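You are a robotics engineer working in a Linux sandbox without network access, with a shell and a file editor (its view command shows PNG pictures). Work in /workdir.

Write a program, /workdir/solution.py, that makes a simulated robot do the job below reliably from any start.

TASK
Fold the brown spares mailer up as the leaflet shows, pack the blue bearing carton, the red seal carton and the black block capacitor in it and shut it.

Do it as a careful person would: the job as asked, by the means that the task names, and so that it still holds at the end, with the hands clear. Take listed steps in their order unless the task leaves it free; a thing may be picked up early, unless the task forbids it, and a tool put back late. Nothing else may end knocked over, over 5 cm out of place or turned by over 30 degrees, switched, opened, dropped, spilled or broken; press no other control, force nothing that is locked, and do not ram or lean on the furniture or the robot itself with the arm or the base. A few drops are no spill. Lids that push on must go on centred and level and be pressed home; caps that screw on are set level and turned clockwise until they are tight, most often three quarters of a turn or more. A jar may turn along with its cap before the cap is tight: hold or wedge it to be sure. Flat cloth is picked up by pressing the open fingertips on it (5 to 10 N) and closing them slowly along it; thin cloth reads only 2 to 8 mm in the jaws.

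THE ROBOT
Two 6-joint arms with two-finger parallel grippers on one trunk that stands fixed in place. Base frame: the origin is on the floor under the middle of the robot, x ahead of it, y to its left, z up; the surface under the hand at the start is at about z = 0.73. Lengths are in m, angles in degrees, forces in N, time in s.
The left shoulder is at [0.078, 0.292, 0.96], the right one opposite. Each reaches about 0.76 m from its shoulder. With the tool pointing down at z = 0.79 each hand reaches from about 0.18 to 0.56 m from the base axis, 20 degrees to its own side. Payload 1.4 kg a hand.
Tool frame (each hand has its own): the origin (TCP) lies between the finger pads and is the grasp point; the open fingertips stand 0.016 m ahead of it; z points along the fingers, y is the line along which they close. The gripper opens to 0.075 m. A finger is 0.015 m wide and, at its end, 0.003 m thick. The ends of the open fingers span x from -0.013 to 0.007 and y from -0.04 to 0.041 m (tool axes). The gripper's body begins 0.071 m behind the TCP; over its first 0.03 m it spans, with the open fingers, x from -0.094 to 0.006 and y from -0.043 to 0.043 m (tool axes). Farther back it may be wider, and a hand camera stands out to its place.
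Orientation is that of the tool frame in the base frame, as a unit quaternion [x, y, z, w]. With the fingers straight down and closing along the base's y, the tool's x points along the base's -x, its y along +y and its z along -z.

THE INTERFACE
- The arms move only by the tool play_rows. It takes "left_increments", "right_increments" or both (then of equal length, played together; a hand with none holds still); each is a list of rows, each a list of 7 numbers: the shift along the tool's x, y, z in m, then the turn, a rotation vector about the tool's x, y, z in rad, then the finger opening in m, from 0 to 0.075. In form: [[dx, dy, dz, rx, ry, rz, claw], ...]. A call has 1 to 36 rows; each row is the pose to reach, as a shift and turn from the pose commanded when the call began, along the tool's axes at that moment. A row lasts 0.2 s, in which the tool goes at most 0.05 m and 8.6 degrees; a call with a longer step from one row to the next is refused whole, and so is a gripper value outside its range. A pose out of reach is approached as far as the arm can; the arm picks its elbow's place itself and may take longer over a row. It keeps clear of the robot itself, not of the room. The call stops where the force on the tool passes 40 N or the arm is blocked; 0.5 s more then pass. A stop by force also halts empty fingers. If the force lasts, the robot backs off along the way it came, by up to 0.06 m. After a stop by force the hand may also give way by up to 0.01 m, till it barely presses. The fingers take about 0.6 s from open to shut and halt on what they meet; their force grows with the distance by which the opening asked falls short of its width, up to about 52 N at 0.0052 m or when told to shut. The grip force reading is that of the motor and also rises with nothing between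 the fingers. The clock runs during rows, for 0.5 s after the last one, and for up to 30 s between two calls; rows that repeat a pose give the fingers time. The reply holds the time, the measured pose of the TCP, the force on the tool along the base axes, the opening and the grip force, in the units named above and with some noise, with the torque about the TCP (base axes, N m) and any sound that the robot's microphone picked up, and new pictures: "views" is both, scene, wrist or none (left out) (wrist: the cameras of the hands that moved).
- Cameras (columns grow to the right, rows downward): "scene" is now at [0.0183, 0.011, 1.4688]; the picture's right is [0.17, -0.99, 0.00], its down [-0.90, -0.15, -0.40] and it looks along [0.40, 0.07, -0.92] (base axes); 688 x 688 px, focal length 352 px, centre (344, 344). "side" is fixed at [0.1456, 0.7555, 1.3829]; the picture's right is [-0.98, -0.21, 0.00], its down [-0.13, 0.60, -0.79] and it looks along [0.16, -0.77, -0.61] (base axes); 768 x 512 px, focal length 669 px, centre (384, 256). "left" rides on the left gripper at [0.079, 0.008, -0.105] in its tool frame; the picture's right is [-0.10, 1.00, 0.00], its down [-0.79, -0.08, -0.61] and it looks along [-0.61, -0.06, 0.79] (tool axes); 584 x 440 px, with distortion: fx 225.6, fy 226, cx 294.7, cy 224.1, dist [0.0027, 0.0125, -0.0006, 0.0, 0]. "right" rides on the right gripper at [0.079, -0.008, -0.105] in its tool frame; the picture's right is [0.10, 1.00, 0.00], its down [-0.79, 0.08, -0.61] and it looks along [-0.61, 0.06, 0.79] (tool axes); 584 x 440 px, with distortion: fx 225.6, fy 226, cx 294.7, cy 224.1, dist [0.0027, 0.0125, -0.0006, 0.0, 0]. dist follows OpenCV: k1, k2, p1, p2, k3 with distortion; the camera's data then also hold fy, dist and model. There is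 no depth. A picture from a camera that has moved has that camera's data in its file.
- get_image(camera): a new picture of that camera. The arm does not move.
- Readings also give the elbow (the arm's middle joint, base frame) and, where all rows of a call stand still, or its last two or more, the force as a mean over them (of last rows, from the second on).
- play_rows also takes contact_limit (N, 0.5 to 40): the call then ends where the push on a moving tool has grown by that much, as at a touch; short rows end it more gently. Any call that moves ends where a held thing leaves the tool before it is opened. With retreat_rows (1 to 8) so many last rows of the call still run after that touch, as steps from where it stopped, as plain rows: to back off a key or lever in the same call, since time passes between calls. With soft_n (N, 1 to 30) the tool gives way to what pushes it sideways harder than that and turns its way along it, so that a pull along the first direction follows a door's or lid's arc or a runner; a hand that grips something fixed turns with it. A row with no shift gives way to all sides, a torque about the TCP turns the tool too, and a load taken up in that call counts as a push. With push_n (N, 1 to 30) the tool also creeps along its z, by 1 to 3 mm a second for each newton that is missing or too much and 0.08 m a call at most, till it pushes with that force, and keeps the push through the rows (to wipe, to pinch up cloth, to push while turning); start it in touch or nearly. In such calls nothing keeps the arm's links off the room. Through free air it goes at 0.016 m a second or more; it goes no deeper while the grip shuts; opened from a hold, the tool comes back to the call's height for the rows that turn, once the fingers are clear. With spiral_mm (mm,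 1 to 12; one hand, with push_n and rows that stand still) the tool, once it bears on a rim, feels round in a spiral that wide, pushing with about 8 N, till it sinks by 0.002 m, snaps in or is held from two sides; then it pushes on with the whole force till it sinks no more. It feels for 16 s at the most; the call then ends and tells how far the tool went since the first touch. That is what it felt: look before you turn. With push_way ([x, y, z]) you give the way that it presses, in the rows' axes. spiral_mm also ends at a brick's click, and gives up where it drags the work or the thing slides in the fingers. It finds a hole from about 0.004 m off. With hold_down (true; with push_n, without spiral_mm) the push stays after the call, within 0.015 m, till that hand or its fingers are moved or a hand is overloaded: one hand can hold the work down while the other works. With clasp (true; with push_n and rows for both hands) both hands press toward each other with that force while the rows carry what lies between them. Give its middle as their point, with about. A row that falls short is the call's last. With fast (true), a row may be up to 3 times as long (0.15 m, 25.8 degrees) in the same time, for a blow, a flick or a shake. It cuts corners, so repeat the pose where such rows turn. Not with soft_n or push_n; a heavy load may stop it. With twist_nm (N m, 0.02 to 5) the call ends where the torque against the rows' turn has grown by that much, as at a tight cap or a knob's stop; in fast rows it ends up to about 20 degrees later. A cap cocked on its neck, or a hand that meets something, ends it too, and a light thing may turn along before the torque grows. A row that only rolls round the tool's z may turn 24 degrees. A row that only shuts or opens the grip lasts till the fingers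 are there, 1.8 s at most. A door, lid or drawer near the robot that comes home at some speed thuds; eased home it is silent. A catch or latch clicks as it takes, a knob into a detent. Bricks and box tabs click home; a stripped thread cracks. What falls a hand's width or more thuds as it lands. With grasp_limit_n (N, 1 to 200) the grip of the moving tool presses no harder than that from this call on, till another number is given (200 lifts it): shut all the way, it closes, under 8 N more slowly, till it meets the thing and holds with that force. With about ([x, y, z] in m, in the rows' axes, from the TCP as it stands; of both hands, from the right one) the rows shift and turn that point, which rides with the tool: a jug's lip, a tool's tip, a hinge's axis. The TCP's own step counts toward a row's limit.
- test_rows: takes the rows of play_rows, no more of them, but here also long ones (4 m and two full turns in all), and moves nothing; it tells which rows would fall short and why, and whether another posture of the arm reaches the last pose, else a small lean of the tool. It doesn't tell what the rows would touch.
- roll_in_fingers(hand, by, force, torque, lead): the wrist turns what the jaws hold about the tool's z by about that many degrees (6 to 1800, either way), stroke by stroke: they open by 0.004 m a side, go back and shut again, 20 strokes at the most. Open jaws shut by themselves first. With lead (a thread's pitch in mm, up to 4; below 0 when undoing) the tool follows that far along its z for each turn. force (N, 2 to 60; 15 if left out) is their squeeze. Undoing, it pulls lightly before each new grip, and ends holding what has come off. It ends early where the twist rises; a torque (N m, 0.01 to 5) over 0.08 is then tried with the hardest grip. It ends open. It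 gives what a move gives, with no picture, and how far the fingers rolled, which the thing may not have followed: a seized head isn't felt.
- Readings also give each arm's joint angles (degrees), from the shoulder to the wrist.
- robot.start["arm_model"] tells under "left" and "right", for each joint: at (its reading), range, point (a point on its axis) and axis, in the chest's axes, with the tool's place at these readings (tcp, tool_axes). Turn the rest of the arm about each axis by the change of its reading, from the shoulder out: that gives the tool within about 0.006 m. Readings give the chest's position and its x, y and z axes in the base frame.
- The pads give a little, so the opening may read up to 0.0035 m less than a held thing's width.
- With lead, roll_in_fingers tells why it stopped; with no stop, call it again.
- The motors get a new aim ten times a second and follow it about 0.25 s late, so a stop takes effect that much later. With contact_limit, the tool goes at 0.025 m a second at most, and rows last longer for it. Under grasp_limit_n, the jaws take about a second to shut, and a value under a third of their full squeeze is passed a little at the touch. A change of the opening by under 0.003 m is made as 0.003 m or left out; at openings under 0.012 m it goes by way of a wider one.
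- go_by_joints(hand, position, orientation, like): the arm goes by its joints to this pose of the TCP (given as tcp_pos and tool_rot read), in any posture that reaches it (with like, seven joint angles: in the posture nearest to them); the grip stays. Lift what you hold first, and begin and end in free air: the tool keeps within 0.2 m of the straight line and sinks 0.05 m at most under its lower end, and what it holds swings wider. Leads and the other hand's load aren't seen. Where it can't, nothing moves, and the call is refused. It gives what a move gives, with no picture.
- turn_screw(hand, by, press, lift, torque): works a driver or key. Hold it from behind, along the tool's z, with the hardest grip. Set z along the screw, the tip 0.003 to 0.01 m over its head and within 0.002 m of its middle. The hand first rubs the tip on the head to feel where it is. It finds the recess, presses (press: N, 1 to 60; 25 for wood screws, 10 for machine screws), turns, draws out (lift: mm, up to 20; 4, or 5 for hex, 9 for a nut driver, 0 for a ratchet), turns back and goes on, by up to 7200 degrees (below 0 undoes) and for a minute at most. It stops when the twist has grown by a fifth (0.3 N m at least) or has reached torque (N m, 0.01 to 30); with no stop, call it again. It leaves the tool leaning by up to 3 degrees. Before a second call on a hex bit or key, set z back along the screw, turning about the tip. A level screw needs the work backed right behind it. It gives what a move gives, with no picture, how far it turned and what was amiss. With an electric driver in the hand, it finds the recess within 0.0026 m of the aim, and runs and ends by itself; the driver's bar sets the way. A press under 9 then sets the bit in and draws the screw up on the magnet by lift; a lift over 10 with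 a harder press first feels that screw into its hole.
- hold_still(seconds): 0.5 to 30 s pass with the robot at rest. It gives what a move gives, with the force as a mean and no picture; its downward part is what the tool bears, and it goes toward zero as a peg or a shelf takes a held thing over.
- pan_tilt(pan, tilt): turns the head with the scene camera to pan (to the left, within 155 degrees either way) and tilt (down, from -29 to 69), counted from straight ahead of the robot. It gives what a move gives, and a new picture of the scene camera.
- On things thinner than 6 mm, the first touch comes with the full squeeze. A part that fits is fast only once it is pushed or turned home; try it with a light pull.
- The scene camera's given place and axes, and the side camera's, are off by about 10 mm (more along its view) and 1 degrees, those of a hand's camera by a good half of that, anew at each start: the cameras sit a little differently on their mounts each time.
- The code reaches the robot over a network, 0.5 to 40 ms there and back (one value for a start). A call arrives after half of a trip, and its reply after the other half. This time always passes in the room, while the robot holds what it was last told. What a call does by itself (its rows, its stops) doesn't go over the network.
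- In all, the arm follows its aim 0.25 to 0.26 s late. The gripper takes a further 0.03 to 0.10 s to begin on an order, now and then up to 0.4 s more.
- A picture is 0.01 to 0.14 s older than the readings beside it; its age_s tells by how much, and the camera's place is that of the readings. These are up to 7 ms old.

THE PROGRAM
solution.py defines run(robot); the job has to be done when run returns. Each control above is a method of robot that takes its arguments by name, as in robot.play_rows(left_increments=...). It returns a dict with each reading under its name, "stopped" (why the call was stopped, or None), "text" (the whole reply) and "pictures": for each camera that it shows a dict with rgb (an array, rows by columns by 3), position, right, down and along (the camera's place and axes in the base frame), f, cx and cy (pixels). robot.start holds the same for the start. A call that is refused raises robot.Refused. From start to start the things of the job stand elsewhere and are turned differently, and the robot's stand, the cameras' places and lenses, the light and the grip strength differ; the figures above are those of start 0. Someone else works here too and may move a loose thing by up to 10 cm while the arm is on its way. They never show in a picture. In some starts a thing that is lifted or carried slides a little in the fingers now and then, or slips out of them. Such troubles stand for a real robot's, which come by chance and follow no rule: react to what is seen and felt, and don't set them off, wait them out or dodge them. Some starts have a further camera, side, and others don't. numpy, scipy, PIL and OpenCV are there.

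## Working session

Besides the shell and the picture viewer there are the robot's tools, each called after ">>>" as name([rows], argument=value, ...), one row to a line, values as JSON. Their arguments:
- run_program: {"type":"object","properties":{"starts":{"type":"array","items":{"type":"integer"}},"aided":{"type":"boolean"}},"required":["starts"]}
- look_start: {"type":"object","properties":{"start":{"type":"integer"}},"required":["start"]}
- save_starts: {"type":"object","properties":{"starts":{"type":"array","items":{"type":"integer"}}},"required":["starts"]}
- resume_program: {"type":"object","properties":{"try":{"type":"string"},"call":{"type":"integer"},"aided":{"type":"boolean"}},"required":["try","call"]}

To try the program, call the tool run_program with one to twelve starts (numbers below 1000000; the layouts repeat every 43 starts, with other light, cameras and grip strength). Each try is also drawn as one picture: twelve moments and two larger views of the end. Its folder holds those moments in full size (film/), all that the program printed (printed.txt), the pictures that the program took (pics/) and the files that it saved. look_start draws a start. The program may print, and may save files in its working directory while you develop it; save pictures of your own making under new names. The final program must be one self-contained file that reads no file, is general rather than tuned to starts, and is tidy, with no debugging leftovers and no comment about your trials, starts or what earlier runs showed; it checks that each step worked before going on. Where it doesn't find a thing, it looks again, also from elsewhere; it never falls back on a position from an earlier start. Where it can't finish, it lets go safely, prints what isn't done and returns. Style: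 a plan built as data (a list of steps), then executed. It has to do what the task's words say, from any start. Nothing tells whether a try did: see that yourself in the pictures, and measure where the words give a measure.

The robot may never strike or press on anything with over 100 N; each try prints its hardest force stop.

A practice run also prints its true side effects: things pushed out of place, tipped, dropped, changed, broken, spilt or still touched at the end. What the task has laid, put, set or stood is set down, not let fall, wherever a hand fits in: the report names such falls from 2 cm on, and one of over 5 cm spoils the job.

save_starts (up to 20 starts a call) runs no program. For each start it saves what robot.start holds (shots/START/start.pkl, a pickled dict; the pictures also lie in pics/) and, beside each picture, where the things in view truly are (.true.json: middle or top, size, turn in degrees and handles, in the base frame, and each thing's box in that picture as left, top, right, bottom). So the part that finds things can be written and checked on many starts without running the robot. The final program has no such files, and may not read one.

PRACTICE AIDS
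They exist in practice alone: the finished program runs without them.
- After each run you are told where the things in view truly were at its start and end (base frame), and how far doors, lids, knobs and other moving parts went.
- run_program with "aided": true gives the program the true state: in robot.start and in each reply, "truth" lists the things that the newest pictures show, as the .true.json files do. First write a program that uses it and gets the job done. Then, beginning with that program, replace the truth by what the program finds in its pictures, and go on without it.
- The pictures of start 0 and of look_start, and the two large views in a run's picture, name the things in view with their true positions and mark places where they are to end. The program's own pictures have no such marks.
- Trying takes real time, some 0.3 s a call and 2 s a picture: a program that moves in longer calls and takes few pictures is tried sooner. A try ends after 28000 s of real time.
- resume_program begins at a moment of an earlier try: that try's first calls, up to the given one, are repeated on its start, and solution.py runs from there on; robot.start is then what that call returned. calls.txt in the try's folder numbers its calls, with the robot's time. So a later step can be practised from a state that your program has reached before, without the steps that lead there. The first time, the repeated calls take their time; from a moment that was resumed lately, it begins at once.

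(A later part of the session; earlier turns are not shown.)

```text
truly, at the start (base frame, m): brown spares mailer middle [0.312, -0.058, 0.731], turned -74.0 degrees; blue bearing carton middle [0.412, 0.263, 0.738], turned -47.0 degrees; brown spares mailer inside top [0.316, -0.057, 0.733], turned -74.0 degrees; red seal carton middle [0.45, 0.169, 0.74], turned 80.0 degrees; black block capacitor middle [0.291, -0.366, 0.739], turned -10.0 degrees; brown spares mailer left back ear middle [0.359, 0.073, 0.731], turned to 0.0 degrees (shut 90.0, open 0.0); brown spares mailer left outer wall middle [0.277, 0.062, 0.731], turned to -0.0 degrees (shut 90.0, open 0.0); brown spares mailer left wall top middle [0.267, 0.095, 0.731], turned to -0.0 degrees (shut 90.0, open 0.0); brown spares mailer left inner wall middle [0.258, 0.128, 0.731], turned to -0.0 degrees (shut 90.0, open 0.0); brown spares mailer right wall top middle [0.357, -0.211, 0.731], turned to -0.0 degrees (shut 90.0, open 0.0); brown spares mailer right outer wall middle [0.347, -0.178, 0.731], turned to -0.0 degrees (shut 90.0, open 0.0); brown spares mailer left lid wing middle [0.44, 0.089, 0.731], turned to 0.0 degrees (shut 90.0, open 0.0); brown spares mailer right inner wall middle [0.367, -0.244, 0.731], turned to -0.0 degrees (shut 90.0, open 0.0); brown spares mailer left front ear middle [0.202, 0.027, 0.731], turned to -0.0 degrees (shut 90.0, open 0.0); brown spares mailer back wall middle [0.392, -0.035, 0.731], turned to -0.0 degrees (shut 90.0, open 0.0); brown spares mailer right front ear middle [0.265, -0.189, 0.731], turned to -0.0 degrees (shut 90.0, open 0.0)
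truly, at the end (base frame, m): brown spares mailer middle [0.378, 0.0, 0.731], turned -88.0 degrees; blue bearing carton middle [0.378, 0.041, 0.741], turned -88.0 degrees; brown spares mailer inside top [0.382, 0.0, 0.733], turned -88.0 degrees; brown spares mailer right wall top middle [0.382, -0.09, 0.795], turned to 80.2 degrees (shut 90.0, open 0.0); brown spares mailer left wall top middle [0.375, 0.09, 0.795], turned to 80.8 degrees (shut 90.0, open 0.0); brown spares mailer right front ear middle [0.352, -0.091, 0.762], turned to 89.5 degrees (shut 90.0, open 0.0); brown spares mailer left front ear middle [0.346, 0.089, 0.762], turned to 89.5 degrees (shut 90.0, open 0.0); brown spares mailer right outer wall middle [0.382, -0.093, 0.763], turned to 89.6 degrees (shut 90.0, open 0.0); brown spares mailer left outer wall middle [0.375, 0.093, 0.763], turned to 89.6 degrees (shut 90.0, open 0.0); brown spares mailer right inner wall middle [0.382, -0.086, 0.765], turned to 99.1 degrees (shut 90.0, open 0.0); brown spares mailer left inner wall middle [0.375, 0.086, 0.765], turned to 98.5 degrees (shut 90.0, open 0.0); brown spares mailer right lid wing middle [0.383, -0.077, 0.77], turned to 103.1 degrees (shut 90.0, open 0.0); brown spares mailer left lid wing middle [0.377, 0.078, 0.77], turned to 98.8 degrees (shut 90.0, open 0.0); brown spares mailer right back ear middle [0.41, -0.089, 0.761], turned to 89.5 degrees (shut 90.0, open 0.0); brown spares mailer left back ear middle [0.403, 0.091, 0.761], turned to 89.5 degrees (shut 90.0, open 0.0); large former block middle [0.27, 0.49, 0.736], turned -8.0 degrees
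truly, parts that move: brown spares mailer left back ear turns from 90 (shut) to 0 (open) degrees: 0 at the start, -0.2 to 169.8 on the way, 89.5 at the end; brown spares mailer left outer wall turns from 90 (shut) to 0 (open) degrees: -0 at the start, -5 to 90.1 on the way, 89.6 at the end; brown spares mailer left wall top turns from 90 (shut) to 0 (open) degrees: -0 at the start, -0.1 to 98.8 on the way, 80.8 at the end; brown spares mailer left inner wall turns from 90 (shut) to 0 (open) degrees: -0 at the start, -0 to 111.4 on the way, 98.5 at the end; brown spares mailer right wall top turns from 90 (shut) to 0 (open) degrees: -0 at the start, -0.1 to 98.8 on the way, 80.2 at the end; brown spares mailer right outer wall turns from 90 (shut) to 0 (open) degrees: -0 at the start, -0 to 90.3 on the way, 89.6 at the end; brown spares mailer left lid wing turns from 90 (shut) to 0 (open) degrees: 0 at the start, -1 to 172 on the way, 98.8 at the end; brown spares mailer right inner wall turns from 90 (shut) to 0 (open) degrees: -0 at the start, -0 to 111.3 on the way, 99.1 at the end
   [119] REACH right row 1 (row 1: the arm can't take that pose from this posture; short by 0.0 m and 3.0 degrees)
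   [136] STOP row 1 (right hand): the force on the tool passed its limit at
   [137] STOP ght hand): the held thing left the tool; the commanded pose i
   [140] STOP row 1 (right hand): the held thing left the tool; the command
   [235] STOP row 1 (right hand): the held thing left the tool; the command
   [241] heard click
   [268] heard click
   [390] STOP row 13 (left hand): the held thing left the tool; the command
28 [388] shut the lid: 377,-5,-89/378,0,-88 lid92 tL90/81 tR91/80
UNDONE []

start 93: the program ran to its end; ended at 604 s after 442 calls; force stops 0; side effects: none; picture: runs/096_start93/film.png
truly, at the start (base frame, m): brown spares mailer middle [0.416, -0.195, 0.731], turned -22.0 degrees; blue bearing carton middle [0.317, 0.167, 0.738], turned 87.0 degrees; brown spares mailer inside top [0.417, -0.191, 0.733], turned -22.0 degrees; red seal carton middle [0.533, 0.127, 0.74], turned 5.0 degrees; black block capacitor middle [0.619, -0.389, 0.739], turned 124.0 degrees; brown spares mailer left front ear middle [0.281, -0.229, 0.731], turned to -0.0 degrees (shut 90.0, open 0.0); brown spares mailer front wall middle [0.385, -0.272, 0.731], turned to 0.0 degrees (shut 90.0, open 0.0); brown spares mailer left outer wall middle [0.3, -0.148, 0.731], turned to -0.0 degrees (shut 90.0, open 0.0); brown spares mailer left wall top middle [0.267, -0.136, 0.731], turned to -0.0 degrees (shut 90.0, open 0.0); brown spares mailer left inner wall middle [0.236, -0.123, 0.731], turned to -0.0 degrees (shut 90.0, open 0.0); brown spares mailer left lid wing middle [0.379, -0.003, 0.731], turned to 0.0 degrees (shut 90.0, open 0.0); brown spares mailer left back ear middle [0.341, -0.077, 0.731], turned to 0.0 degrees (shut 90.0, open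 0.0); brown spares mailer right front ear middle [0.49, -0.312, 0.731], turned to -0.0 degrees (shut 90.0, open 0.0); brown spares mailer back wall middle [0.447, -0.117, 0.731], turned to -0.0 degrees (shut 90.0, open 0.0); brown spares mailer right outer wall middle [0.532, -0.241, 0.731], turned to -0.0 degrees (shut 90.0, open 0.0); brown spares mailer lid middle [0.477, -0.042, 0.731], turned to -0.0 degrees (shut 90.0, open 0.0)
truly, at the end (base frame, m): brown spares mailer middle [0.38, -0.002, 0.731], turned -87.0 degrees; blue bearing carton middle [0.375, 0.043, 0.741], turned -178.0 degrees; brown spares mailer inside top [0.384, -0.002, 0.733], turned -87.0 degrees; red seal carton middle [0.383, -0.005, 0.743], turned -3.0 degrees; black block capacitor middle [0.384, -0.051, 0.742], turned -177.0 degrees; brown spares mailer left wall top middle [0.376, 0.088, 0.795], turned to 80.5 degrees (shut 90.0, open 0.0); brown spares mailer right wall top middle [0.384, -0.092, 0.795], turned to 81.1 degrees (shut 90.0, open 0.0); brown spares mailer left front ear middle [0.347, 0.087, 0.762], turned to 89.5 degrees (shut 90.0, open 0.0); brown spares mailer left outer wall middle [0.376, 0.091, 0.763], turned to 89.6 degrees (shut 90.0, open 0.0); brown spares mailer right outer wall middle [0.385, -0.095, 0.763], turned to 89.6 degrees (shut 90.0, open 0.0); brown spares mailer left inner wall middle [0.376, 0.084, 0.765], turned to 98.7 degrees (shut 90.0, open 0.0); brown spares mailer right inner wall middle [0.384, -0.088, 0.765], turned to 98.2 degrees (shut 90.0, open 0.0); brown spares mailer left lid wing middle [0.378, 0.075, 0.77], turned to 101.7 degrees (shut 90.0, open 0.0); brown spares mailer right lid wing middle [0.385, -0.079, 0.77],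 turned to 103.2 degrees (shut 90.0, open 0.0); large former block middle [0.37, 0.44, 0.736], turned -8.0 degrees; brown spares mailer left back ear middle [0.404, 0.089, 0.761], turned to 89.5 degrees (shut 90.0, open 0.0)
truly, parts that move: brown spares mailer left front ear turns from 90 (shut) to 0 (open) degrees: -0 at the start, -0 to 172 on the way, 89.5 at the end; brown spares mailer front wall turns from 90 (shut) to 0 (open) degrees: 0 at the start, -27.8 to 90.2 on the way, 89.2 at the end; brown spares mailer left outer wall turns from 90 (shut) to 0 (open) degrees: -0 at the start, -5.1 to 90 on the way, 89.6 at the end; brown spares mailer left wall top turns from 90 (shut) to 0 (open) degrees: -0 at the start, -0.1 to 98.6 on the way, 80.5 at the end; brown spares mailer left inner wall turns from 90 (shut) to 0 (open) degrees: -0 at the start, -0 to 111.3 on the way, 98.7 at the end; brown spares mailer left lid wing turns from 90 (shut) to 0 (open) degrees: 0 at the start, -22.6 to 172 on the way, 101.7 at the end; brown spares mailer left back ear turns from 90 (shut) to 0 (open) degrees: 0 at the start, 0 to 171.1 on the way, 89.5 at the end; brown spares mailer right front ear turns from 90 (shut) to 0 (open) degrees: -0 at the start, -0 to 172 on the way, 89.4 at the end
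   [149] STOP row 4 (right hand): the held thing left the tool; the command
   [153] STOP row 1 (right hand): the held thing left the tool; the command
   [157] STOP row 1 (right hand): the held thing left the tool; the command
   [255] heard click
   [285] STOP row 1 (left hand): the held thing left the tool; the commande
   [306] heard click
   [430] STOP row 13 (left hand): the held thing left the tool; the command
28 [428] shut the lid: 374,-2,-88/380,-2,-87 lid81 iL93/99 iR93/98
UNDONE []

start 95: the program ran to its end; ended at 653 s after 476 calls; force stops 0; side effects: none; picture: runs/096_start95/film.png
truly, at the start (base frame, m): brown spares mailer middle [0.336, 0.01, 0.731], turned -104.0 degrees; blue bearing carton middle [0.563, 0.295, 0.738], turned -39.0 degrees; brown spares mailer inside top [0.34, 0.009, 0.733], turned -104.0 degrees; red seal carton middle [0.323, 0.327, 0.74], turned -53.0 degrees; black block capacitor middle [0.539, -0.208, 0.739], turned -169.0 degrees; brown spares mailer right outer wall middle [0.305, -0.111, 0.731], turned to -0.0 degrees (shut 90.0, open 0.0); brown spares mailer right back ear middle [0.387, -0.119, 0.731], turned to 0.0 degrees (shut 90.0, open 0.0); brown spares mailer right wall top middle [0.296, -0.145, 0.731], turned to -0.0 degrees (shut 90.0, open 0.0); brown spares mailer right front ear middle [0.229, -0.079, 0.731], turned to -0.0 degrees (shut 90.0, open 0.0); brown spares mailer back wall middle [0.417, -0.011, 0.731], turned to -0.0 degrees (shut 90.0, open 0.0); brown spares mailer right inner wall middle [0.288, -0.178, 0.731], turned to -0.0 degrees (shut 90.0, open 0.0); brown spares mailer front wall middle [0.256, 0.031, 0.731], turned to 0.0 degrees (shut 90.0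, open 0.0); brown spares mailer right lid wing middle [0.469, -0.133, 0.731], turned to 0.0 degrees (shut 90.0, open 0.0); brown spares mailer lid middle [0.495, -0.031, 0.731], turned to -0.0 degrees (shut 90.0, open 0.0); brown spares mailer left front ear middle [0.285, 0.139, 0.731], turned to -0.0 degrees (shut 90.0, open 0.0); brown spares mailer left outer wall middle [0.367, 0.131, 0.731], turned to -0.0 degrees (shut 90.0, open 0.0)
truly, at the end (base frame, m): brown spares mailer middle [0.378, -0.014, 0.731], turned -90.0 degrees; blue bearing carton middle [0.377, 0.028, 0.741], turned -1.0 degrees; brown spares mailer inside top [0.382, -0.014, 0.733], turned -90.0 degrees; red seal carton middle [0.373, -0.017, 0.743], turned -3.0 degrees; black block capacitor middle [0.376, -0.065, 0.742], turned 178.0 degrees; brown spares mailer right wall top middle [0.378, -0.105, 0.795], turned to 80.4 degrees (shut 90.0, open 0.0); brown spares mailer left wall top middle [0.378, 0.076, 0.795], turned to 80.7 degrees (shut 90.0, open 0.0); brown spares mailer right front ear middle [0.349, -0.105, 0.762], turned to 89.5 degrees (shut 90.0, open 0.0); brown spares mailer left front ear middle [0.349, 0.076, 0.762], turned to 89.5 degrees (shut 90.0, open 0.0); brown spares mailer right outer wall middle [0.378, -0.108, 0.763], turned to 89.6 degrees (shut 90.0, open 0.0); brown spares mailer left outer wall middle [0.378, 0.079, 0.763], turned to 89.6 degrees (shut 90.0, open 0.0); brown spares mailer right inner wall middle [0.378, -0.101, 0.765], turned to 98.8 degrees (shut 90.0, open 0.0); brown spares mailer left inner wall middle [0.378, 0.072, 0.765], turned to 98.6 degrees (shut 90.0, open 0.0); brown spares mailer right lid wing middle [0.379, -0.091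, 0.77], turned to 103.2 degrees (shut 90.0, open 0.0); brown spares mailer left lid wing middle [0.379, 0.064, 0.77], turned to 98.9 degrees (shut 90.0, open 0.0); brown spares mailer right back ear middle [0.406, -0.105, 0.761], turned to 89.5 degrees (shut 90.0, open 0.0)
truly, parts that move: brown spares mailer right outer wall turns from 90 (shut) to 0 (open) degrees: -0 at the start, -0 to 90.3 on the way, 89.6 at the end; brown spares mailer right back ear turns from 90 (shut) to 0 (open) degrees: 0 at the start, 0 to 170.1 on the way, 89.5 at the end; brown spares mailer right wall top turns from 90 (shut) to 0 (open) degrees: -0 at the start, -0.1 to 98.9 on the way, 80.4 at the end; brown spares mailer right front ear turns from 90 (shut) to 0 (open) degrees: -0 at the start, -0 to 172 on the way, 89.5 at the end; brown spares mailer back wall turns from 90 (shut) to 0 (open) degrees: -0 at the start, -0 to 138.9 on the way, 91.2 at the end; brown spares mailer right inner wall turns from 90 (shut) to 0 (open) degrees: -0 at the start, -0 to 110.3 on the way, 98.8 at the end; brown spares mailer front wall turns from 90 (shut) to 0 (open) degrees: 0 at the start, -27.3 to 91.7 on the way, 89.2 at the end; brown spares mailer right lid wing turns from 90 (shut) to 0 (open) degrees: 0 at the start, -0.1 to 172 on the way, 103.2 at the end
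9 [145-167] FAIL 383,0,-90/389,-8,-92 back34/38 lid2/0 :: raise the back wall: the back wall does not stay up
9 [169-191] FAIL 384,-0,-90/390,-8,-92 back32/35 lid4/0 :: raise the back wall: the back wall does not stay up
9 [193-216] FAIL 383,-0,-90/389,-8,-93 back30/33 lid7/0 :: raise the back wall: the back wall does not stay up
   [277] REACH left  row 1 (row 1: the arm can't take that pose from this posture; short by 0.0 m and 3.0 degrees)
   [315] heard click
   [346] heard click
   [464] STOP row 13 (left hand): the held thing left the tool; the command
28 [462] shut the lid: 376,-4,-88/378,-14,-90 lid90 tL90/81 tR90/80
UNDONE []

start 96: the program ran to its end; ended at 571 s after 429 calls; force stops 0; side effects: none; picture: runs/096_start96/film.png
truly, at the start (base frame, m): brown spares mailer middle [0.328, 0.025, 0.731], turned -60.0 degrees; blue bearing carton middle [0.374, 0.316, 0.738], turned -32.0 degrees; brown spares mailer inside top [0.331, 0.027, 0.733], turned -60.0 degrees; red seal carton middle [0.292, 0.29, 0.74], turned 143.0 degrees; black block capacitor middle [0.493, -0.227, 0.739], turned 5.0 degrees; brown spares mailer front wall middle [0.257, -0.017, 0.731], turned to 0.0 degrees (shut 90.0, open 0.0); brown spares mailer right front ear middle [0.315, -0.114, 0.731], turned to -0.0 degrees (shut 90.0, open 0.0); brown spares mailer left back ear middle [0.341, 0.163, 0.731], turned to 0.0 degrees (shut 90.0, open 0.0); brown spares mailer right outer wall middle [0.391, -0.083, 0.731], turned to -0.0 degrees (shut 90.0, open 0.0); brown spares mailer left lid wing middle [0.416, 0.199, 0.731], turned to 0.0 degrees (shut 90.0, open 0.0); brown spares mailer left wall top middle [0.247, 0.162, 0.731], turned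 to -0.0 degrees (shut 90.0, open 0.0); brown spares mailer left inner wall middle [0.23, 0.192, 0.731], turned to -0.0 degrees (shut 90.0, open 0.0); brown spares mailer left outer wall middle [0.264, 0.132, 0.731], turned to -0.0 degrees (shut 90.0, open 0.0); brown spares mailer left front ear middle [0.2, 0.08, 0.731], turned to -0.0 degrees (shut 90.0, open 0.0); brown spares mailer right wall top middle [0.409, -0.113, 0.731], turned to -0.0 degrees (shut 90.0, open 0.0); brown spares mailer back wall middle [0.4, 0.067, 0.731], turned to -0.0 degrees (shut 90.0, open 0.0)
truly, at the end (base frame, m): brown spares mailer middle [0.386, 0.003, 0.731], turned -84.0 degrees; blue bearing carton middle [0.379, 0.047, 0.741], turned 5.0 degrees; red seal carton middle [0.386, -0.001, 0.743], turned 94.0 degrees; black block capacitor middle [0.387, -0.05, 0.742], turned 6.0 degrees; brown spares mailer right wall top middle [0.395, -0.087, 0.795], turned to 81.2 degrees (shut 90.0, open 0.0); brown spares mailer left wall top middle [0.378, 0.092, 0.795], turned to 80.5 degrees (shut 90.0, open 0.0); brown spares mailer right front ear middle [0.366, -0.09, 0.762], turned to 89.5 degrees (shut 90.0, open 0.0); brown spares mailer left front ear middle [0.348, 0.089, 0.762], turned to 89.5 degrees (shut 90.0, open 0.0); brown spares mailer right outer wall middle [0.396, -0.091, 0.763], turned to 89.6 degrees (shut 90.0, open 0.0); brown spares mailer right inner wall middle [0.395, -0.083, 0.765], turned to 98.1 degrees (shut 90.0, open 0.0); brown spares mailer left outer wall middle [0.377, 0.096, 0.763], turned to 89.6 degrees (shut 90.0, open 0.0); brown spares mailer right lid wing middle [0.395, -0.074, 0.77], turned to 103.2 degrees (shut 90.0, open 0.0); brown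 spares mailer left inner wall middle [0.378, 0.089, 0.765], turned to 98.8 degrees (shut 90.0, open 0.0); brown spares mailer left lid wing middle [0.38, 0.081, 0.77], turned to 98.9 degrees (shut 90.0, open 0.0); brown spares mailer left back ear middle [0.406, 0.095, 0.761], turned to 89.5 degrees (shut 90.0, open 0.0); brown spares mailer front wall middle [0.335, -0.003, 0.763], turned to 89.2 degrees (shut 90.0, open 0.0)
truly, parts that move: brown spares mailer front wall turns from 90 (shut) to 0 (open) degrees: 0 at the start, -27.2 to 90.1 on the way, 89.2 at the end; brown spares mailer right front ear turns from 90 (shut) to 0 (open) degrees: -0 at the start, -0 to 171.8 on the way, 89.5 at the end; brown spares mailer left back ear turns from 90 (shut) to 0 (open) degrees: 0 at the start, -0.2 to 168.7 on the way, 89.5 at the end; brown spares mailer right outer wall turns from 90 (shut) to 0 (open) degrees: -0 at the start, -0.3 to 90.3 on the way, 89.6 at the end; brown spares mailer left lid wing turns from 90 (shut) to 0 (open) degrees: 0 at the start, -1.5 to 172 on the way, 98.9 at the end; brown spares mailer left wall top turns from 90 (shut) to 0 (open) degrees: -0 at the start, -0.1 to 98.9 on the way, 80.5 at the end; brown spares mailer left inner wall turns from 90 (shut) to 0 (open) degrees: -0 at the start, -0 to 111.2 on the way, 98.8 at the end; brown spares mailer left outer wall turns from 90 (shut) to 0 (open) degrees: -0 at the start, -5 to 90 on the way, 89.6 at the end
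   [88] REACH right row 1 (row 1: the arm can't take that pose from this posture; short by 0.0 m and 4.0 degrees)
   [98] REACH right row 1 (row 1: the arm can't take that pose from this posture; short by 0.0 m and 4.0 degrees)
   [120] REACH right row 1 (row 1: the arm can't take that pose from this posture; short by 0.0 m and 3.0 degrees)
   [140] STOP row 1 (right hand): the held thing left the tool; the command
   [141] STOP ght hand): the held thing left the tool; the commanded pose i
   [255] heard click
   [279] STOP row 4 (left hand): the held thing left the tool; the commande
   [292] heard click
28 [418] shut the lid: 383,-5,-86/386,3,-84 lid92 tL86/80 iR81/98
UNDONE []

start 97: the program ran to its end; ended at 328 s after 234 calls; force stops 0; side effects: none; picture: runs/096_start97/film.png
truly, at the start (base frame, m): brown spares mailer middle [0.405, 0.043, 0.731], turned -130.0 degrees; blue bearing carton middle [0.307, 0.355, 0.738], turned 57.0 degrees; brown spares mailer inside top [0.408, 0.04, 0.733], turned -130.0 degrees; red seal carton middle [0.491, 0.312, 0.74], turned -55.0 degrees; black block capacitor middle [0.549, -0.267, 0.739], turned 175.0 degrees; brown spares mailer right wall top middle [0.303, -0.08, 0.731], turned to -0.0 degrees (shut 90.0, open 0.0); brown spares mailer right outer wall middle [0.325, -0.053, 0.731], turned to -0.0 degrees (shut 90.0, open 0.0); brown spares mailer right inner wall middle [0.281, -0.106, 0.731], turned to -0.0 degrees (shut 90.0, open 0.0); brown spares mailer right front ear middle [0.27, 0.009, 0.731], turned to -0.0 degrees (shut 90.0, open 0.0); brown spares mailer right back ear middle [0.396, -0.096, 0.731], turned to 0.0 degrees (shut 90.0, open 0.0); brown spares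 mailer front wall middle [0.342, 0.096, 0.731], turned to 0.0 degrees (shut 90.0, open 0.0); brown spares mailer back wall middle [0.469, -0.01, 0.731], turned to -0.0 degrees (shut 90.0, open 0.0); brown spares mailer right lid wing middle [0.464, -0.143, 0.731], turned to 0.0 degrees (shut 90.0, open 0.0); brown spares mailer left front ear middle [0.415, 0.181, 0.731], turned to -0.0 degrees (shut 90.0, open 0.0); brown spares mailer lid middle [0.531, -0.063, 0.731], turned to -0.0 degrees (shut 90.0, open 0.0); brown spares mailer left outer wall middle [0.485, 0.139, 0.731], turned to -0.0 degrees (shut 90.0, open 0.0)
truly, at the end (base frame, m): brown spares mailer middle [0.366, -0.002, 0.732], turned -94.0 degrees; blue bearing carton middle [0.307, 0.355, 0.738], turned 57.0 degrees; brown spares mailer inside top [0.37, -0.002, 0.733], turned -94.0 degrees; red seal carton middle [0.564, 0.275, 0.74], turned -94.0 degrees; black block capacitor middle [0.549, -0.267, 0.739], turned 175.0 degrees; brown spares mailer right inner wall middle [0.352, -0.195, 0.732], turned to 0.1 degrees (shut 90.0, open 0.0); brown spares mailer left inner wall middle [0.379, 0.192, 0.732], turned to 0.1 degrees (shut 90.0, open 0.0); brown spares mailer right wall top middle [0.355, -0.161, 0.732], turned to -0.1 degrees (shut 90.0, open 0.0); brown spares mailer left wall top middle [0.376, 0.158, 0.732], turned to -0.1 degrees (shut 90.0, open 0.0); brown spares mailer left front ear middle [0.292, 0.116, 0.732], turned to 0.0 degrees (shut 90.0, open 0.0); brown spares mailer right front ear middle [0.277, -0.109, 0.732], turned to 0.1 degrees (shut 90.0, open 0.0); brown spares mailer right outer wall middle [0.357, -0.127, 0.732], turned to 0.0 degrees (shut 90.0,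 open 0.0); brown spares mailer left outer wall middle [0.374, 0.123, 0.732], turned to 0.0 degrees (shut 90.0, open 0.0); brown spares mailer right back ear middle [0.439, -0.12, 0.732], turned to 0.1 degrees (shut 90.0, open 0.0); brown spares mailer left back ear middle [0.455, 0.105, 0.732], turned to 0.0 degrees (shut 90.0, open 0.0); brown spares mailer front wall middle [0.283, 0.004, 0.732], turned to 0.0 degrees (shut 90.0, open 0.0)
truly, parts that move: brown spares mailer right wall top turns from 90 (shut) to 0 (open) degrees: -0 at the start, -0.1 to -0 on the way, -0.1 at the end; brown spares mailer right outer wall turns from 90 (shut) to 0 (open) degrees: -0 at the start, -0 to 0.1 on the way, 0 at the end; brown spares mailer right inner wall turns from 90 (shut) to 0 (open) degrees: -0 at the start, -0 to 0.1 on the way, 0.1 at the end; brown spares mailer right front ear turns from 90 (shut) to 0 (open) degrees: -0 at the start, -0 to 0.1 on the way, 0.1 at the end; brown spares mailer right back ear turns from 90 (shut) to 0 (open) degrees: 0 at the start, 0 to 0.1 on the way, 0.1 at the end; brown spares mailer front wall turns from 90 (shut) to 0 (open) degrees: 0 at the start, 0 to 10 on the way, 0 at the end; brown spares mailer back wall turns from 90 (shut) to 0 (open) degrees: -0 at the start, -0 to -0 on the way, -0 at the end; brown spares mailer right lid wing turns from 90 (shut) to 0 (open) degrees: 0 at the start, 0 to 0 on the way, 0 at the end
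7 [104-129] FAIL 368,9,-95/374,6,-96 front3/0 feR5/0 :: raise the front wall: the front wall's edge slipped from the fingers
7 [136-166] FAIL 355,4,-96/362,0,-96 front2/0 feR6/0 :: raise the front wall: the front wall's edge slipped from the fingers
7 [173-203] FAIL 349,1,-96/361,-1,-95 front3/0 beL6/0 feR6/0 :: raise the front wall: the fingers missed the front wall's edge
7 [209-225] FAIL 352,1,-95/366,-2,-94 front4/0 feR6/0 :: raise the front wall: the right hand missed the front wall
UNDONE ['raise the front wall']

start 99: the program ran to its end; ended at 523 s after 393 calls; force stops 2, the hardest at 47 N; side effects: none; picture: runs/096_start99/film.png
truly, at the start (base frame, m): brown spares mailer middle [0.37, 0.033, 0.731], turned -99.0 degrees; blue bearing carton middle [0.542, 0.305, 0.738], turned -162.0 degrees; brown spares mailer inside top [0.374, 0.032, 0.733], turned -99.0 degrees; red seal carton middle [0.301, 0.429, 0.74], turned 136.0 degrees; black block capacitor middle [0.464, -0.184, 0.739], turned 17.0 degrees; brown spares mailer left front ear middle [0.308, 0.157, 0.731], turned to -0.0 degrees (shut 90.0, open 0.0); brown spares mailer left inner wall middle [0.401, 0.224, 0.731], turned to -0.0 degrees (shut 90.0, open 0.0); brown spares mailer left wall top middle [0.396, 0.19, 0.731], turned to -0.0 degrees (shut 90.0, open 0.0); brown spares mailer left outer wall middle [0.39, 0.156, 0.731], turned to -0.0 degrees (shut 90.0, open 0.0); brown spares mailer left back ear middle [0.468, 0.13, 0.731], turned to 0.0 degrees (shut 90.0, open 0.0); brown spares mailer front wall middle [0.288, 0.046, 0.731], turned to 0.0 degrees (shut 90.0, open 0.0); brown spares mailer right inner wall middle [0.338, -0.159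, 0.731], turned to -0.0 degrees (shut 90.0, open 0.0); brown spares mailer right wall top middle [0.343, -0.125, 0.731], turned to -0.0 degrees (shut 90.0, open 0.0); brown spares mailer back wall middle [0.452, 0.019, 0.731], turned to -0.0 degrees (shut 90.0, open 0.0); brown spares mailer left lid wing middle [0.549, 0.109, 0.731], turned to 0.0 degrees (shut 90.0, open 0.0); brown spares mailer right outer wall middle [0.349, -0.091, 0.731], turned to -0.0 degrees (shut 90.0, open 0.0)
truly, at the end (base frame, m): brown spares mailer middle [0.391, -0.021, 0.731], turned -83.0 degrees; blue bearing carton middle [0.542, 0.305, 0.738], turned -162.0 degrees; brown spares mailer inside top [0.395, -0.021, 0.733], turned -83.0 degrees; red seal carton middle [0.301, 0.429, 0.74], turned 136.0 degrees; black block capacitor middle [0.497, -0.208, 0.739], turned 13.0 degrees; brown spares mailer right front ear middle [0.348, -0.115, 0.769], turned to 95.8 degrees (shut 90.0, open 0.0); brown spares mailer left inner wall middle [0.369, 0.171, 0.733], turned to 1.1 degrees (shut 90.0, open 0.0); brown spares mailer right wall top middle [0.409, -0.174, 0.736], turned to 137.0 degrees (shut 90.0, open 0.0); brown spares mailer left wall top middle [0.373, 0.137, 0.732], turned to 1.0 degrees (shut 90.0, open 0.0); brown spares mailer right inner wall middle [0.406, -0.141, 0.739], turned to 39.4 degrees (shut 90.0, open 0.0); brown spares mailer left front ear middle [0.327, 0.063, 0.769], turned to 86.4 degrees (shut 90.0, open 0.0); brown spares mailer right outer wall middle [0.406, -0.146, 0.733], turned to 2.3 degrees (shut 90.0, open 0.0); brown spares mailer left outer wall middle [0.377, 0.103, 0.732], turned to 0.0 degrees (shut 90.0, open 0.0); brown spares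 mailer left lid wing middle [0.475, 0.094, 0.835], turned to -1.1 degrees (shut 90.0, open 0.0); brown spares mailer right back ear middle [0.444, -0.102, 0.768], turned to 99.2 degrees (shut 90.0, open 0.0); brown spares mailer right lid wing middle [0.505, -0.113, 0.832], turned to -16.5 degrees (shut 90.0, open 0.0)
truly, parts that move: brown spares mailer left front ear turns from 90 (shut) to 0 (open) degrees: -0 at the start, -0 to 171 on the way, 86.4 at the end; brown spares mailer left inner wall turns from 90 (shut) to 0 (open) degrees: -0 at the start, -0 to 1.7 on the way, 1.1 at the end; brown spares mailer left wall top turns from 90 (shut) to 0 (open) degrees: -0 at the start, -0 to 2.1 on the way, 1 at the end; brown spares mailer left outer wall turns from 90 (shut) to 0 (open) degrees: -0 at the start, -4.5 to 4.7 on the way, 0 at the end; brown spares mailer left back ear turns from 90 (shut) to 0 (open) degrees: 0 at the start, -0.2 to 167.5 on the way, 84.6 at the end; brown spares mailer front wall turns from 90 (shut) to 0 (open) degrees: 0 at the start, -27.1 to 90.7 on the way, 48.9 at the end; brown spares mailer right inner wall turns from 90 (shut) to 0 (open) degrees: -0 at the start, -0 to 47.9 on the way, 39.4 at the end; brown spares mailer right wall top turns from 90 (shut) to 0 (open) degrees: -0 at the start, -0.1 to 156.6 on the way, 137 at the end
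   [153] STOP row 1 (right hand): the held thing left the tool; the command
   [256] STOP row 6 (right hand): the force on the tool passed its limit at
16 [239-261] FAIL 385,-3,-91/385,10,-87 lid0 feR88/82 wR-0/2 oR1/32 tR0/100 iR-0/21 :: roll the right side wall: stopped in row 6 (right hand): the force on the tool passed its limit at 47 N (the readings are from after the stop); the commanded pose is now the measured one
   [281] STOP row 6 (right hand): the force on the tool passed its limit at
16 [264-286] FAIL 385,-2,-89/394,14,-82 lid1 feR93/87 wR1/2 oR3/38 tR0/93 iR-0/27 :: roll the right side wall: stopped in row 6 (right hand): the force on the tool passed its limit at 42 N (the readings are from after the stop); the commanded pose is now the measured one
16 [289-312] FAIL 389,0,-87/389,4,-85,t1 lid-2 beR86/96 wR3 oR5/-5 tR0/142 iR-0/33 :: roll the right side wall: the right hand missed the side wall
16 [315-382] FAIL 392,2,-85/390,-1,-85 lid-1 beR90/95 wR-7 oR90/-0 tR82/130 iR98/47 :: roll the right side wall: the tab did not click
UNDONE ['roll the right side wall']

start 100: the program ran to its end; ended at 828 s after 582 calls; force stops 1, the hardest at 40 N; side effects: none; picture: runs/096_start100/film.png
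truly, at the start (base frame, m): brown spares mailer middle [0.374, 0.055, 0.731], turned -68.0 degrees; blue bearing carton middle [0.268, 0.365, 0.738], turned -29.0 degrees; brown spares mailer inside top [0.378, 0.056, 0.733], turned -68.0 degrees; red seal carton middle [0.443, 0.317, 0.74], turned -168.0 degrees; black block capacitor middle [0.356, -0.275, 0.739], turned -87.0 degrees; brown spares mailer left inner wall middle [0.303, 0.235, 0.731], turned to -0.0 degrees (shut 90.0, open 0.0); brown spares mailer left wall top middle [0.315, 0.203, 0.731], turned to -0.0 degrees (shut 90.0, open 0.0); brown spares mailer left outer wall middle [0.328, 0.171, 0.731], turned to -0.0 degrees (shut 90.0, open 0.0); brown spares mailer left back ear middle [0.408, 0.189, 0.731], turned to 0.0 degrees (shut 90.0, open 0.0); brown spares mailer left front ear middle [0.257, 0.129, 0.731], turned to -0.0 degrees (shut 90.0, open 0.0); brown spares mailer right front ear middle [0.339, -0.08, 0.731], turned to -0.0 degrees (shut 90.0, open 0.0); brown spares mailer front wall middle [0.297, 0.024, 0.731], turned to 0.0 degrees (shut 90.0, open 0.0); brown spares mailer left lid wing middle [0.488, 0.213, 0.731], turned to 0.0 degrees (shut 90.0, open 0.0); brown spares mailer right outer wall middle [0.42, -0.061, 0.731], turned to -0.0 degrees (shut 90.0, open 0.0); brown spares mailer back wall middle [0.451, 0.085, 0.731], turned to -0.0 degrees (shut 90.0, open 0.0); brown spares mailer right wall top middle [0.433, -0.094, 0.731], turned to -0.0 degrees (shut 90.0, open 0.0)
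truly, at the end (base frame, m): brown spares mailer middle [0.382, -0.005, 0.731], turned -90.0 degrees; blue bearing carton middle [0.377, 0.04, 0.741], turned -93.0 degrees; brown spares mailer inside top [0.386, -0.005, 0.733], turned -90.0 degrees; black block capacitor middle [0.386, -0.057, 0.742], turned 1.0 degrees; brown spares mailer right wall top middle [0.382, -0.095, 0.795], turned to 80.7 degrees (shut 90.0, open 0.0); brown spares mailer left wall top middle [0.382, 0.085, 0.795], turned to 80.2 degrees (shut 90.0, open 0.0); brown spares mailer right outer wall middle [0.382, -0.099, 0.763], turned to 89.6 degrees (shut 90.0, open 0.0); brown spares mailer left front ear middle [0.353, 0.085, 0.762], turned to 89.5 degrees (shut 90.0, open 0.0); brown spares mailer right inner wall middle [0.382, -0.092, 0.765], turned to 98.5 degrees (shut 90.0, open 0.0); brown spares mailer left outer wall middle [0.382, 0.088, 0.763], turned to 89.6 degrees (shut 90.0, open 0.0); brown spares mailer right lid wing middle [0.383, -0.082, 0.77], turned to 103.2 degrees (shut 90.0, open 0.0); brown spares mailer left inner wall middle [0.382, 0.081, 0.765], turned to 99.0 degrees (shut 90.0, open 0.0); brown spares mailer left lid wing middle [0.384, 0.073, 0.769], turned to 98.7 degrees (shut 90.0, open 0.0); brown spares mailer right back ear middle [0.41, -0.095, 0.761], turned to 89.5 degrees (shut 90.0, open 0.0); brown spares mailer left back ear middle [0.411, 0.085, 0.761], turned to 89.5 degrees (shut 90.0, open 0.0); large former block middle [0.32, 0.49, 0.736], turned -8.0 degrees
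truly, parts that move: brown spares mailer left inner wall turns from 90 (shut) to 0 (open) degrees: -0 at the start, -0 to 111.4 on the way, 99 at the end; brown spares mailer left wall top turns from 90 (shut) to 0 (open) degrees: -0 at the start, -0.1 to 98.9 on the way, 80.2 at the end; brown spares mailer left outer wall turns from 90 (shut) to 0 (open) degrees: -0 at the start, -5 to 90 on the way, 89.6 at the end; brown spares mailer left back ear turns from 90 (shut) to 0 (open) degrees: 0 at the start, 0 to 167.7 on the way, 89.5 at the end; brown spares mailer left front ear turns from 90 (shut) to 0 (open) degrees: -0 at the start, -0 to 172 on the way, 89.5 at the end; brown spares mailer right front ear turns from 90 (shut) to 0 (open) degrees: -0 at the start, -0 to 172 on the way, 89.4 at the end; brown spares mailer front wall turns from 90 (shut) to 0 (open) degrees: 0 at the start, -27 to 91.4 on the way, 89.2 at the end; brown spares mailer left lid wing turns from 90 (shut) to 0 (open) degrees: 0 at the start, -1.4 to 172 on the way, 98.7 at the end
7 [97-148] FAIL 363,2,-87/361,1,-87 front2/0 :: raise the front wall: the fingers missed the front wall's edge
7 [155-206] FAIL 354,1,-87/350,-1,-88 front1/0 feL5/0 :: raise the front wall: the fingers missed the front wall's edge
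7 [213-243] FAIL 345,1,-88/353,1,-88 front1/0 feL6/0 feR6/0 :: raise the front wall: the fingers missed the front wall's edge
   [303] STOP row 4 (right hand): the held thing left the tool; the command
   [396] STOP row 1 (left hand): the force on the tool passed its limit at 
   [402] STOP row 2 (right hand): the held thing left the tool; the command
   [408] heard click
   [430] STOP row 3 (left hand): the held thing left the tool; the commande
   [436] heard click
28 [556-567] FAIL 378,-5,-91/382,-5,-90 lid60 oL96/90 tL88/80 oR95/90 :: shut the lid: the lid does not stay shut
28 [571] shut the lid: 378,-5,-90/382,-5,-90 lid92 tL87/80
UNDONE []

start 102: the program ran to its end; ended at 331 s after 237 calls; force stops 0; side effects: none; picture: runs/096_start102/film.png
truly, at the start (base frame, m): brown spares mailer middle [0.317, -0.139, 0.731], turned -74.0 degrees; blue bearing carton middle [0.428, 0.222, 0.738], turned 84.0 degrees; brown spares mailer inside top [0.32, -0.138, 0.733], turned -74.0 degrees; red seal carton middle [0.425, 0.124, 0.74], turned 28.0 degrees; black block capacitor middle [0.57, -0.366, 0.739], turned -55.0 degrees; small former block middle [0.33, 0.49, 0.736], turned 8.0 degrees; large former block middle [0.32, 0.39, 0.736], turned -8.0 degrees; steel clamp collar middle [0.445, 0.405, 0.735], turned -90.0 degrees; medium former block middle [0.48, 0.495, 0.736], turned 0.0 degrees; brass wing nut middle [0.52, 0.38, 0.744], turned -65.0 degrees; brown spares mailer front wall middle [0.237, -0.162, 0.731], turned to 0.0 degrees (shut 90.0, open 0.0); brown spares mailer right front ear middle [0.269, -0.269, 0.731], turned to -0.0 degrees (shut 90.0, open 0.0); brown spares mailer right outer wall middle [0.351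, -0.259, 0.731], turned to -0.0 degrees (shut 90.0, open 0.0); brown spares mailer right wall top middle [0.361, -0.292, 0.731], turned to -0.0 degrees (shut 90.0, open 0.0); brown spares mailer back wall middle [0.397, -0.116, 0.731], turned to -0.0 degrees (shut 90.0, open 0.0); brown spares mailer right back ear middle [0.426, -0.224, 0.731], turned to 0.0 degrees (shut 90.0, open 0.0)
truly, at the end (base frame, m): brown spares mailer middle [0.356, 0.005, 0.732], turned -84.0 degrees; blue bearing carton middle [0.518, 0.232, 0.738], turned 82.0 degrees; brown spares mailer inside top [0.36, 0.006, 0.733], turned -84.0 degrees; red seal carton middle [0.476, 0.33, 0.74], turned 4.0 degrees; black block capacitor middle [0.57, -0.366, 0.739], turned -55.0 degrees; brown spares mailer left inner wall middle [0.336, 0.198, 0.732], turned to 0.0 degrees (shut 90.0, open 0.0); brown spares mailer right inner wall middle [0.377, -0.187, 0.732], turned to 0.0 degrees (shut 90.0, open 0.0); large former block middle [0.32, 0.39, 0.736], turned -8.0 degrees; brown spares mailer right front ear middle [0.287, -0.115, 0.732], turned to 0.2 degrees (shut 90.0, open 0.0); brown spares mailer right wall top middle [0.373, -0.154, 0.732], turned to 0.1 degrees (shut 90.0, open 0.0); brown spares mailer left wall top middle [0.339, 0.164, 0.732], turned to -0.0 degrees (shut 90.0, open 0.0); brown spares mailer right outer wall middle [0.369, -0.119, 0.732], turned to 0.0 degrees (shut 90.0, open 0.0); brown spares mailer left front ear middle [0.263, 0.109, 0.732], turned to 0.0 degrees (shut 90.0, open 0.0); brown spares mailer left outer wall middle [0.343, 0.13, 0.732], turned to 0.0 degrees (shut 90.0, open 0.0); small former block middle [0.33, 0.49, 0.736], turned 8.0 degrees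; steel clamp collar middle [0.445, 0.405, 0.735], turned -90.0 degrees
truly, parts that move: brown spares mailer front wall turns from 90 (shut) to 0 (open) degrees: 0 at the start, 0 to 10 on the way, -0 at the end; brown spares mailer right front ear turns from 90 (shut) to 0 (open) degrees: -0 at the start, -0 to 0.2 on the way, 0.2 at the end; brown spares mailer right outer wall turns from 90 (shut) to 0 (open) degrees: -0 at the start, -0 to -0 on the way, 0 at the end; brown spares mailer right wall top turns from 90 (shut) to 0 (open) degrees: -0 at the start, -0.1 to 0.1 on the way, 0.1 at the end; brown spares mailer back wall turns from 90 (shut) to 0 (open) degrees: -0 at the start, -0 to -0 on the way, 0 at the end; brown spares mailer right back ear turns from 90 (shut) to 0 (open) degrees: 0 at the start, 0 to 0.1 on the way, 0.1 at the end; brown spares mailer right inner wall turns from 90 (shut) to 0 (open) degrees: -0 at the start, -0 to 0.1 on the way, 0 at the end; brown spares mailer left inner wall turns from 90 (shut) to 0 (open) degrees: -0 at the start, -0 to 0.1 on the way, 0 at the end
7 [104-127] FAIL 358,-8,-88/351,6,-86 front3/0 :: raise the front wall: the front wall's edge slipped from the fingers
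7 [134-165] FAIL 345,-13,-89/346,2,-86 front3/0 :: raise the front wall: the fingers missed the front wall's edge
7 [171-204] FAIL 348,-12,-88/348,3,-85 front3/0 feL5/0 :: raise the front wall: the fingers missed the front wall's edge
7 [210-228] FAIL 350,-12,-88/352,4,-84 front3/0 :: raise the front wall: the right hand missed the front wall
UNDONE ['raise the front wall']

start 103: the program ran to its end; ended at 594 s after 436 calls; force stops 0; side effects: none; picture: runs/096_start103/film.png
truly, at the start (base frame, m): brown spares mailer middle [0.414, -0.034, 0.731], turned -107.0 degrees; blue bearing carton middle [0.564, 0.141, 0.738], turned 61.0 degrees; brown spares mailer inside top [0.417, -0.035, 0.733], turned -107.0 degrees; red seal carton middle [0.486, 0.284, 0.74], turned 44.0 degrees; black block capacitor middle [0.46, -0.33, 0.739], turned 111.0 degrees; brown spares mailer right outer wall middle [0.378, -0.154, 0.731], turned to -0.0 degrees (shut 90.0, open 0.0); brown spares mailer right wall top middle [0.368, -0.187, 0.731], turned to -0.0 degrees (shut 90.0, open 0.0); brown spares mailer right front ear middle [0.303, -0.118, 0.731], turned to -0.0 degrees (shut 90.0, open 0.0); brown spares mailer right inner wall middle [0.358, -0.22, 0.731], turned to -0.0 degrees (shut 90.0, open 0.0); brown spares mailer right back ear middle [0.46, -0.165, 0.731], turned to 0.0 degrees (shut 90.0, open 0.0); brown spares mailer front wall middle [0.334, -0.01, 0.731], turned to 0.0 degrees (shut 90.0, open 0.0); brown spares mailer back wall middle [0.493, -0.058, 0.731], turned to -0.0 degrees (shut 90.0, open 0.0); brown spares mailer right lid wing middle [0.541, -0.181, 0.731], turned to 0.0 degrees (shut 90.0, open 0.0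); brown spares mailer lid middle [0.571, -0.081, 0.731], turned to -0.0 degrees (shut 90.0, open 0.0); brown spares mailer left front ear middle [0.368, 0.097, 0.731], turned to -0.0 degrees (shut 90.0, open 0.0); large former block middle [0.42, 0.44, 0.736], turned -8.0 degrees
truly, at the end (base frame, m): brown spares mailer middle [0.375, 0.0, 0.731], turned -91.0 degrees; blue bearing carton middle [0.373, 0.044, 0.741], turned 88.0 degrees; brown spares mailer inside top [0.379, -0.001, 0.733], turned -91.0 degrees; red seal carton middle [0.37, -0.002, 0.743], turned 85.0 degrees; black block capacitor middle [0.375, -0.051, 0.742], turned -1.0 degrees; brown spares mailer right wall top middle [0.373, -0.091, 0.795], turned to 80.0 degrees (shut 90.0, open 0.0); brown spares mailer left wall top middle [0.376, 0.09, 0.795], turned to 80.8 degrees (shut 90.0, open 0.0); brown spares mailer right front ear middle [0.344, -0.09, 0.762], turned to 89.5 degrees (shut 90.0, open 0.0); brown spares mailer left front ear middle [0.347, 0.09, 0.762], turned to 89.5 degrees (shut 90.0, open 0.0); brown spares mailer right outer wall middle [0.373, -0.094, 0.763], turned to 89.6 degrees (shut 90.0, open 0.0); brown spares mailer right inner wall middle [0.373, -0.087, 0.765], turned to 99.3 degrees (shut 90.0, open 0.0); brown spares mailer left outer wall middle [0.376, 0.093, 0.763], turned to 89.6 degrees (shut 90.0, open 0.0); brown spares mailer left inner wall middle [0.376, 0.086, 0.765], turned to 98.5 degrees (shut 90.0, open 0.0); brown spares mailer right lid wing middle [0.375, -0.077, 0.77], turned to 103.2 degrees (shut 90.0, open 0.0); brown spares mailer left lid wing middle [0.377, 0.077, 0.77], turned to 101.5 degrees (shut 90.0, open 0.0); brown spares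 mailer right back ear middle [0.401, -0.091, 0.761], turned to 89.5 degrees (shut 90.0, open 0.0)
truly, parts that move: brown spares mailer right outer wall turns from 90 (shut) to 0 (open) degrees: -0 at the start, -0 to 90.4 on the way, 89.6 at the end; brown spares mailer right wall top turns from 90 (shut) to 0 (open) degrees: -0 at the start, -0.1 to 98.8 on the way, 80 at the end; brown spares mailer right front ear turns from 90 (shut) to 0 (open) degrees: -0 at the start, -0 to 171.7 on the way, 89.5 at the end; brown spares mailer right inner wall turns from 90 (shut) to 0 (open) degrees: -0 at the start, -0 to 111 on the way, 99.3 at the end; brown spares mailer right back ear turns from 90 (shut) to 0 (open) degrees: 0 at the start, 0 to 169.2 on the way, 89.5 at the end; brown spares mailer front wall turns from 90 (shut) to 0 (open) degrees: 0 at the start, -26.4 to 91.3 on the way, 89.2 at the end; brown spares mailer back wall turns from 90 (shut) to 0 (open) degrees: -0 at the start, -0 to 138.8 on the way, 91.2 at the end; brown spares mailer right lid wing turns from 90 (shut) to 0 (open) degrees: 0 at the start, 0 to 172 on the way, 103.2 at the end
   [225] STOP row 1 (right hand): the held thing left the tool; the command
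   [226] STOP ght hand): the held thing left the tool; the commanded pose i
   [238] heard click
   [261] STOP row 1 (left hand): the held thing left the tool; the commande
   [262] STOP ft hand): the held thing left the tool; the commanded pose is
   [273] heard click
20 [306-316] FAIL 384,-3,-90/380,1,-90 lid-2/-2 :: pack the red seal carton: the red seal carton lies where the hand cannot take it
   [424] STOP row 13 (left hand): the held thing left the tool; the command
28 [422] shut the lid: 381,-4,-92/375,0,-91 lid91 tR86/80
UNDONE []

start 105: the program ran to its end; ended at 575 s after 413 calls; force stops 0; side effects: none; picture: runs/096_start105/film.png
truly, at the start (base frame, m): brown spares mailer middle [0.453, 0.036, 0.731], turned -65.0 degrees; blue bearing carton middle [0.46, 0.246, 0.738], turned -89.0 degrees; brown spares mailer inside top [0.456, 0.038, 0.733], turned -65.0 degrees; red seal carton middle [0.496, 0.316, 0.74], turned -172.0 degrees; black block capacitor middle [0.449, -0.331, 0.739], turned 60.0 degrees; brown spares mailer right front ear middle [0.427, -0.1, 0.731], turned to -0.0 degrees (shut 90.0, open 0.0); brown spares mailer front wall middle [0.378, 0.001, 0.731], turned to 0.0 degrees (shut 90.0, open 0.0); small former block middle [0.43, 0.59, 0.736], turned 8.0 degrees; large former block middle [0.42, 0.49, 0.736], turned -8.0 degrees; brown spares mailer right outer wall middle [0.506, -0.077, 0.731], turned to -0.0 degrees (shut 90.0, open 0.0); brown spares mailer right wall top middle [0.521, -0.108, 0.731], turned to -0.0 degrees (shut 90.0, open 0.0); brown spares mailer left front ear middle [0.331, 0.103, 0.731], turned to -0.0 degrees (shut 90.0, open 0.0); brown spares mailer right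 inner wall middle [0.535, -0.139, 0.731], turned to -0.0 degrees (shut 90.0, open 0.0); steel clamp collar middle [0.545, 0.505, 0.735], turned -90.0 degrees; brown spares mailer right back ear middle [0.574, -0.031, 0.731], turned to 0.0 degrees (shut 90.0, open 0.0); brown spares mailer left outer wall middle [0.4, 0.149, 0.731], turned to -0.0 degrees (shut 90.0, open 0.0)
truly, at the end (base frame, m): brown spares mailer middle [0.38, 0.003, 0.731], turned -85.0 degrees; blue bearing carton middle [0.375, 0.044, 0.741], turned -85.0 degrees; brown spares mailer inside top [0.384, 0.004, 0.733], turned -85.0 degrees; red seal carton middle [0.382, 0.001, 0.743], turned 179.0 degrees; black block capacitor middle [0.382, -0.046, 0.742], turned 6.0 degrees; brown spares mailer right wall top middle [0.388, -0.087, 0.795], turned to 81.7 degrees (shut 90.0, open 0.0); brown spares mailer left wall top middle [0.372, 0.093, 0.795], turned to 80.2 degrees (shut 90.0, open 0.0); brown spares mailer right front ear middle [0.358, -0.089, 0.762], turned to 89.5 degrees (shut 90.0, open 0.0); brown spares mailer left front ear middle [0.343, 0.091, 0.762], turned to 89.5 degrees (shut 90.0, open 0.0); brown spares mailer right outer wall middle [0.388, -0.09, 0.763], turned to 89.6 degrees (shut 90.0, open 0.0); brown spares mailer left outer wall middle [0.372, 0.097, 0.763], turned to 89.6 degrees (shut 90.0, open 0.0); brown spares mailer right inner wall middle [0.387, -0.083, 0.765], turned to 97.6 degrees (shut 90.0, open 0.0); brown spares mailer left inner wall middle [0.373, 0.089, 0.765], turned to 99.0 degrees (shut 90.0, open 0.0); brown spares mailer right lid wing middle [0.388, -0.073, 0.77], turned to 103.2 degrees (shut 90.0, open 0.0); brown spares mailer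 left lid wing middle [0.375, 0.082, 0.77], turned to 98.6 degrees (shut 90.0, open 0.0); brown spares mailer left back ear middle [0.4, 0.096, 0.761], turned to 89.5 degrees (shut 90.0, open 0.0)
truly, parts that move: brown spares mailer right front ear turns from 90 (shut) to 0 (open) degrees: -0 at the start, -0 to 172 on the way, 89.5 at the end; brown spares mailer front wall turns from 90 (shut) to 0 (open) degrees: 0 at the start, -27.5 to 91 on the way, 89.2 at the end; brown spares mailer right outer wall turns from 90 (shut) to 0 (open) degrees: -0 at the start, -2 to 90.3 on the way, 89.6 at the end; brown spares mailer right wall top turns from 90 (shut) to 0 (open) degrees: -0 at the start, -0.1 to 98.5 on the way, 81.7 at the end; brown spares mailer left front ear turns from 90 (shut) to 0 (open) degrees: -0 at the start, -0 to 172 on the way, 89.5 at the end; brown spares mailer right inner wall turns from 90 (shut) to 0 (open) degrees: -0 at the start, -0 to 108.1 on the way, 97.6 at the end; brown spares mailer right back ear turns from 90 (shut) to 0 (open) degrees: 0 at the start, 0 to 170.6 on the way, 89.5 at the end; brown spares mailer left outer wall turns from 90 (shut) to 0 (open) degrees: -0 at the start, -5.1 to 90.1 on the way, 89.6 at the end
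   [134] STOP row 1 (right hand): the held thing left the tool; the command
   [246] heard click
   [282] heard click
28 [402] shut the lid: 378,-6,-87/380,3,-85 lid91 iL90/99 iR86/98
UNDONE []
```

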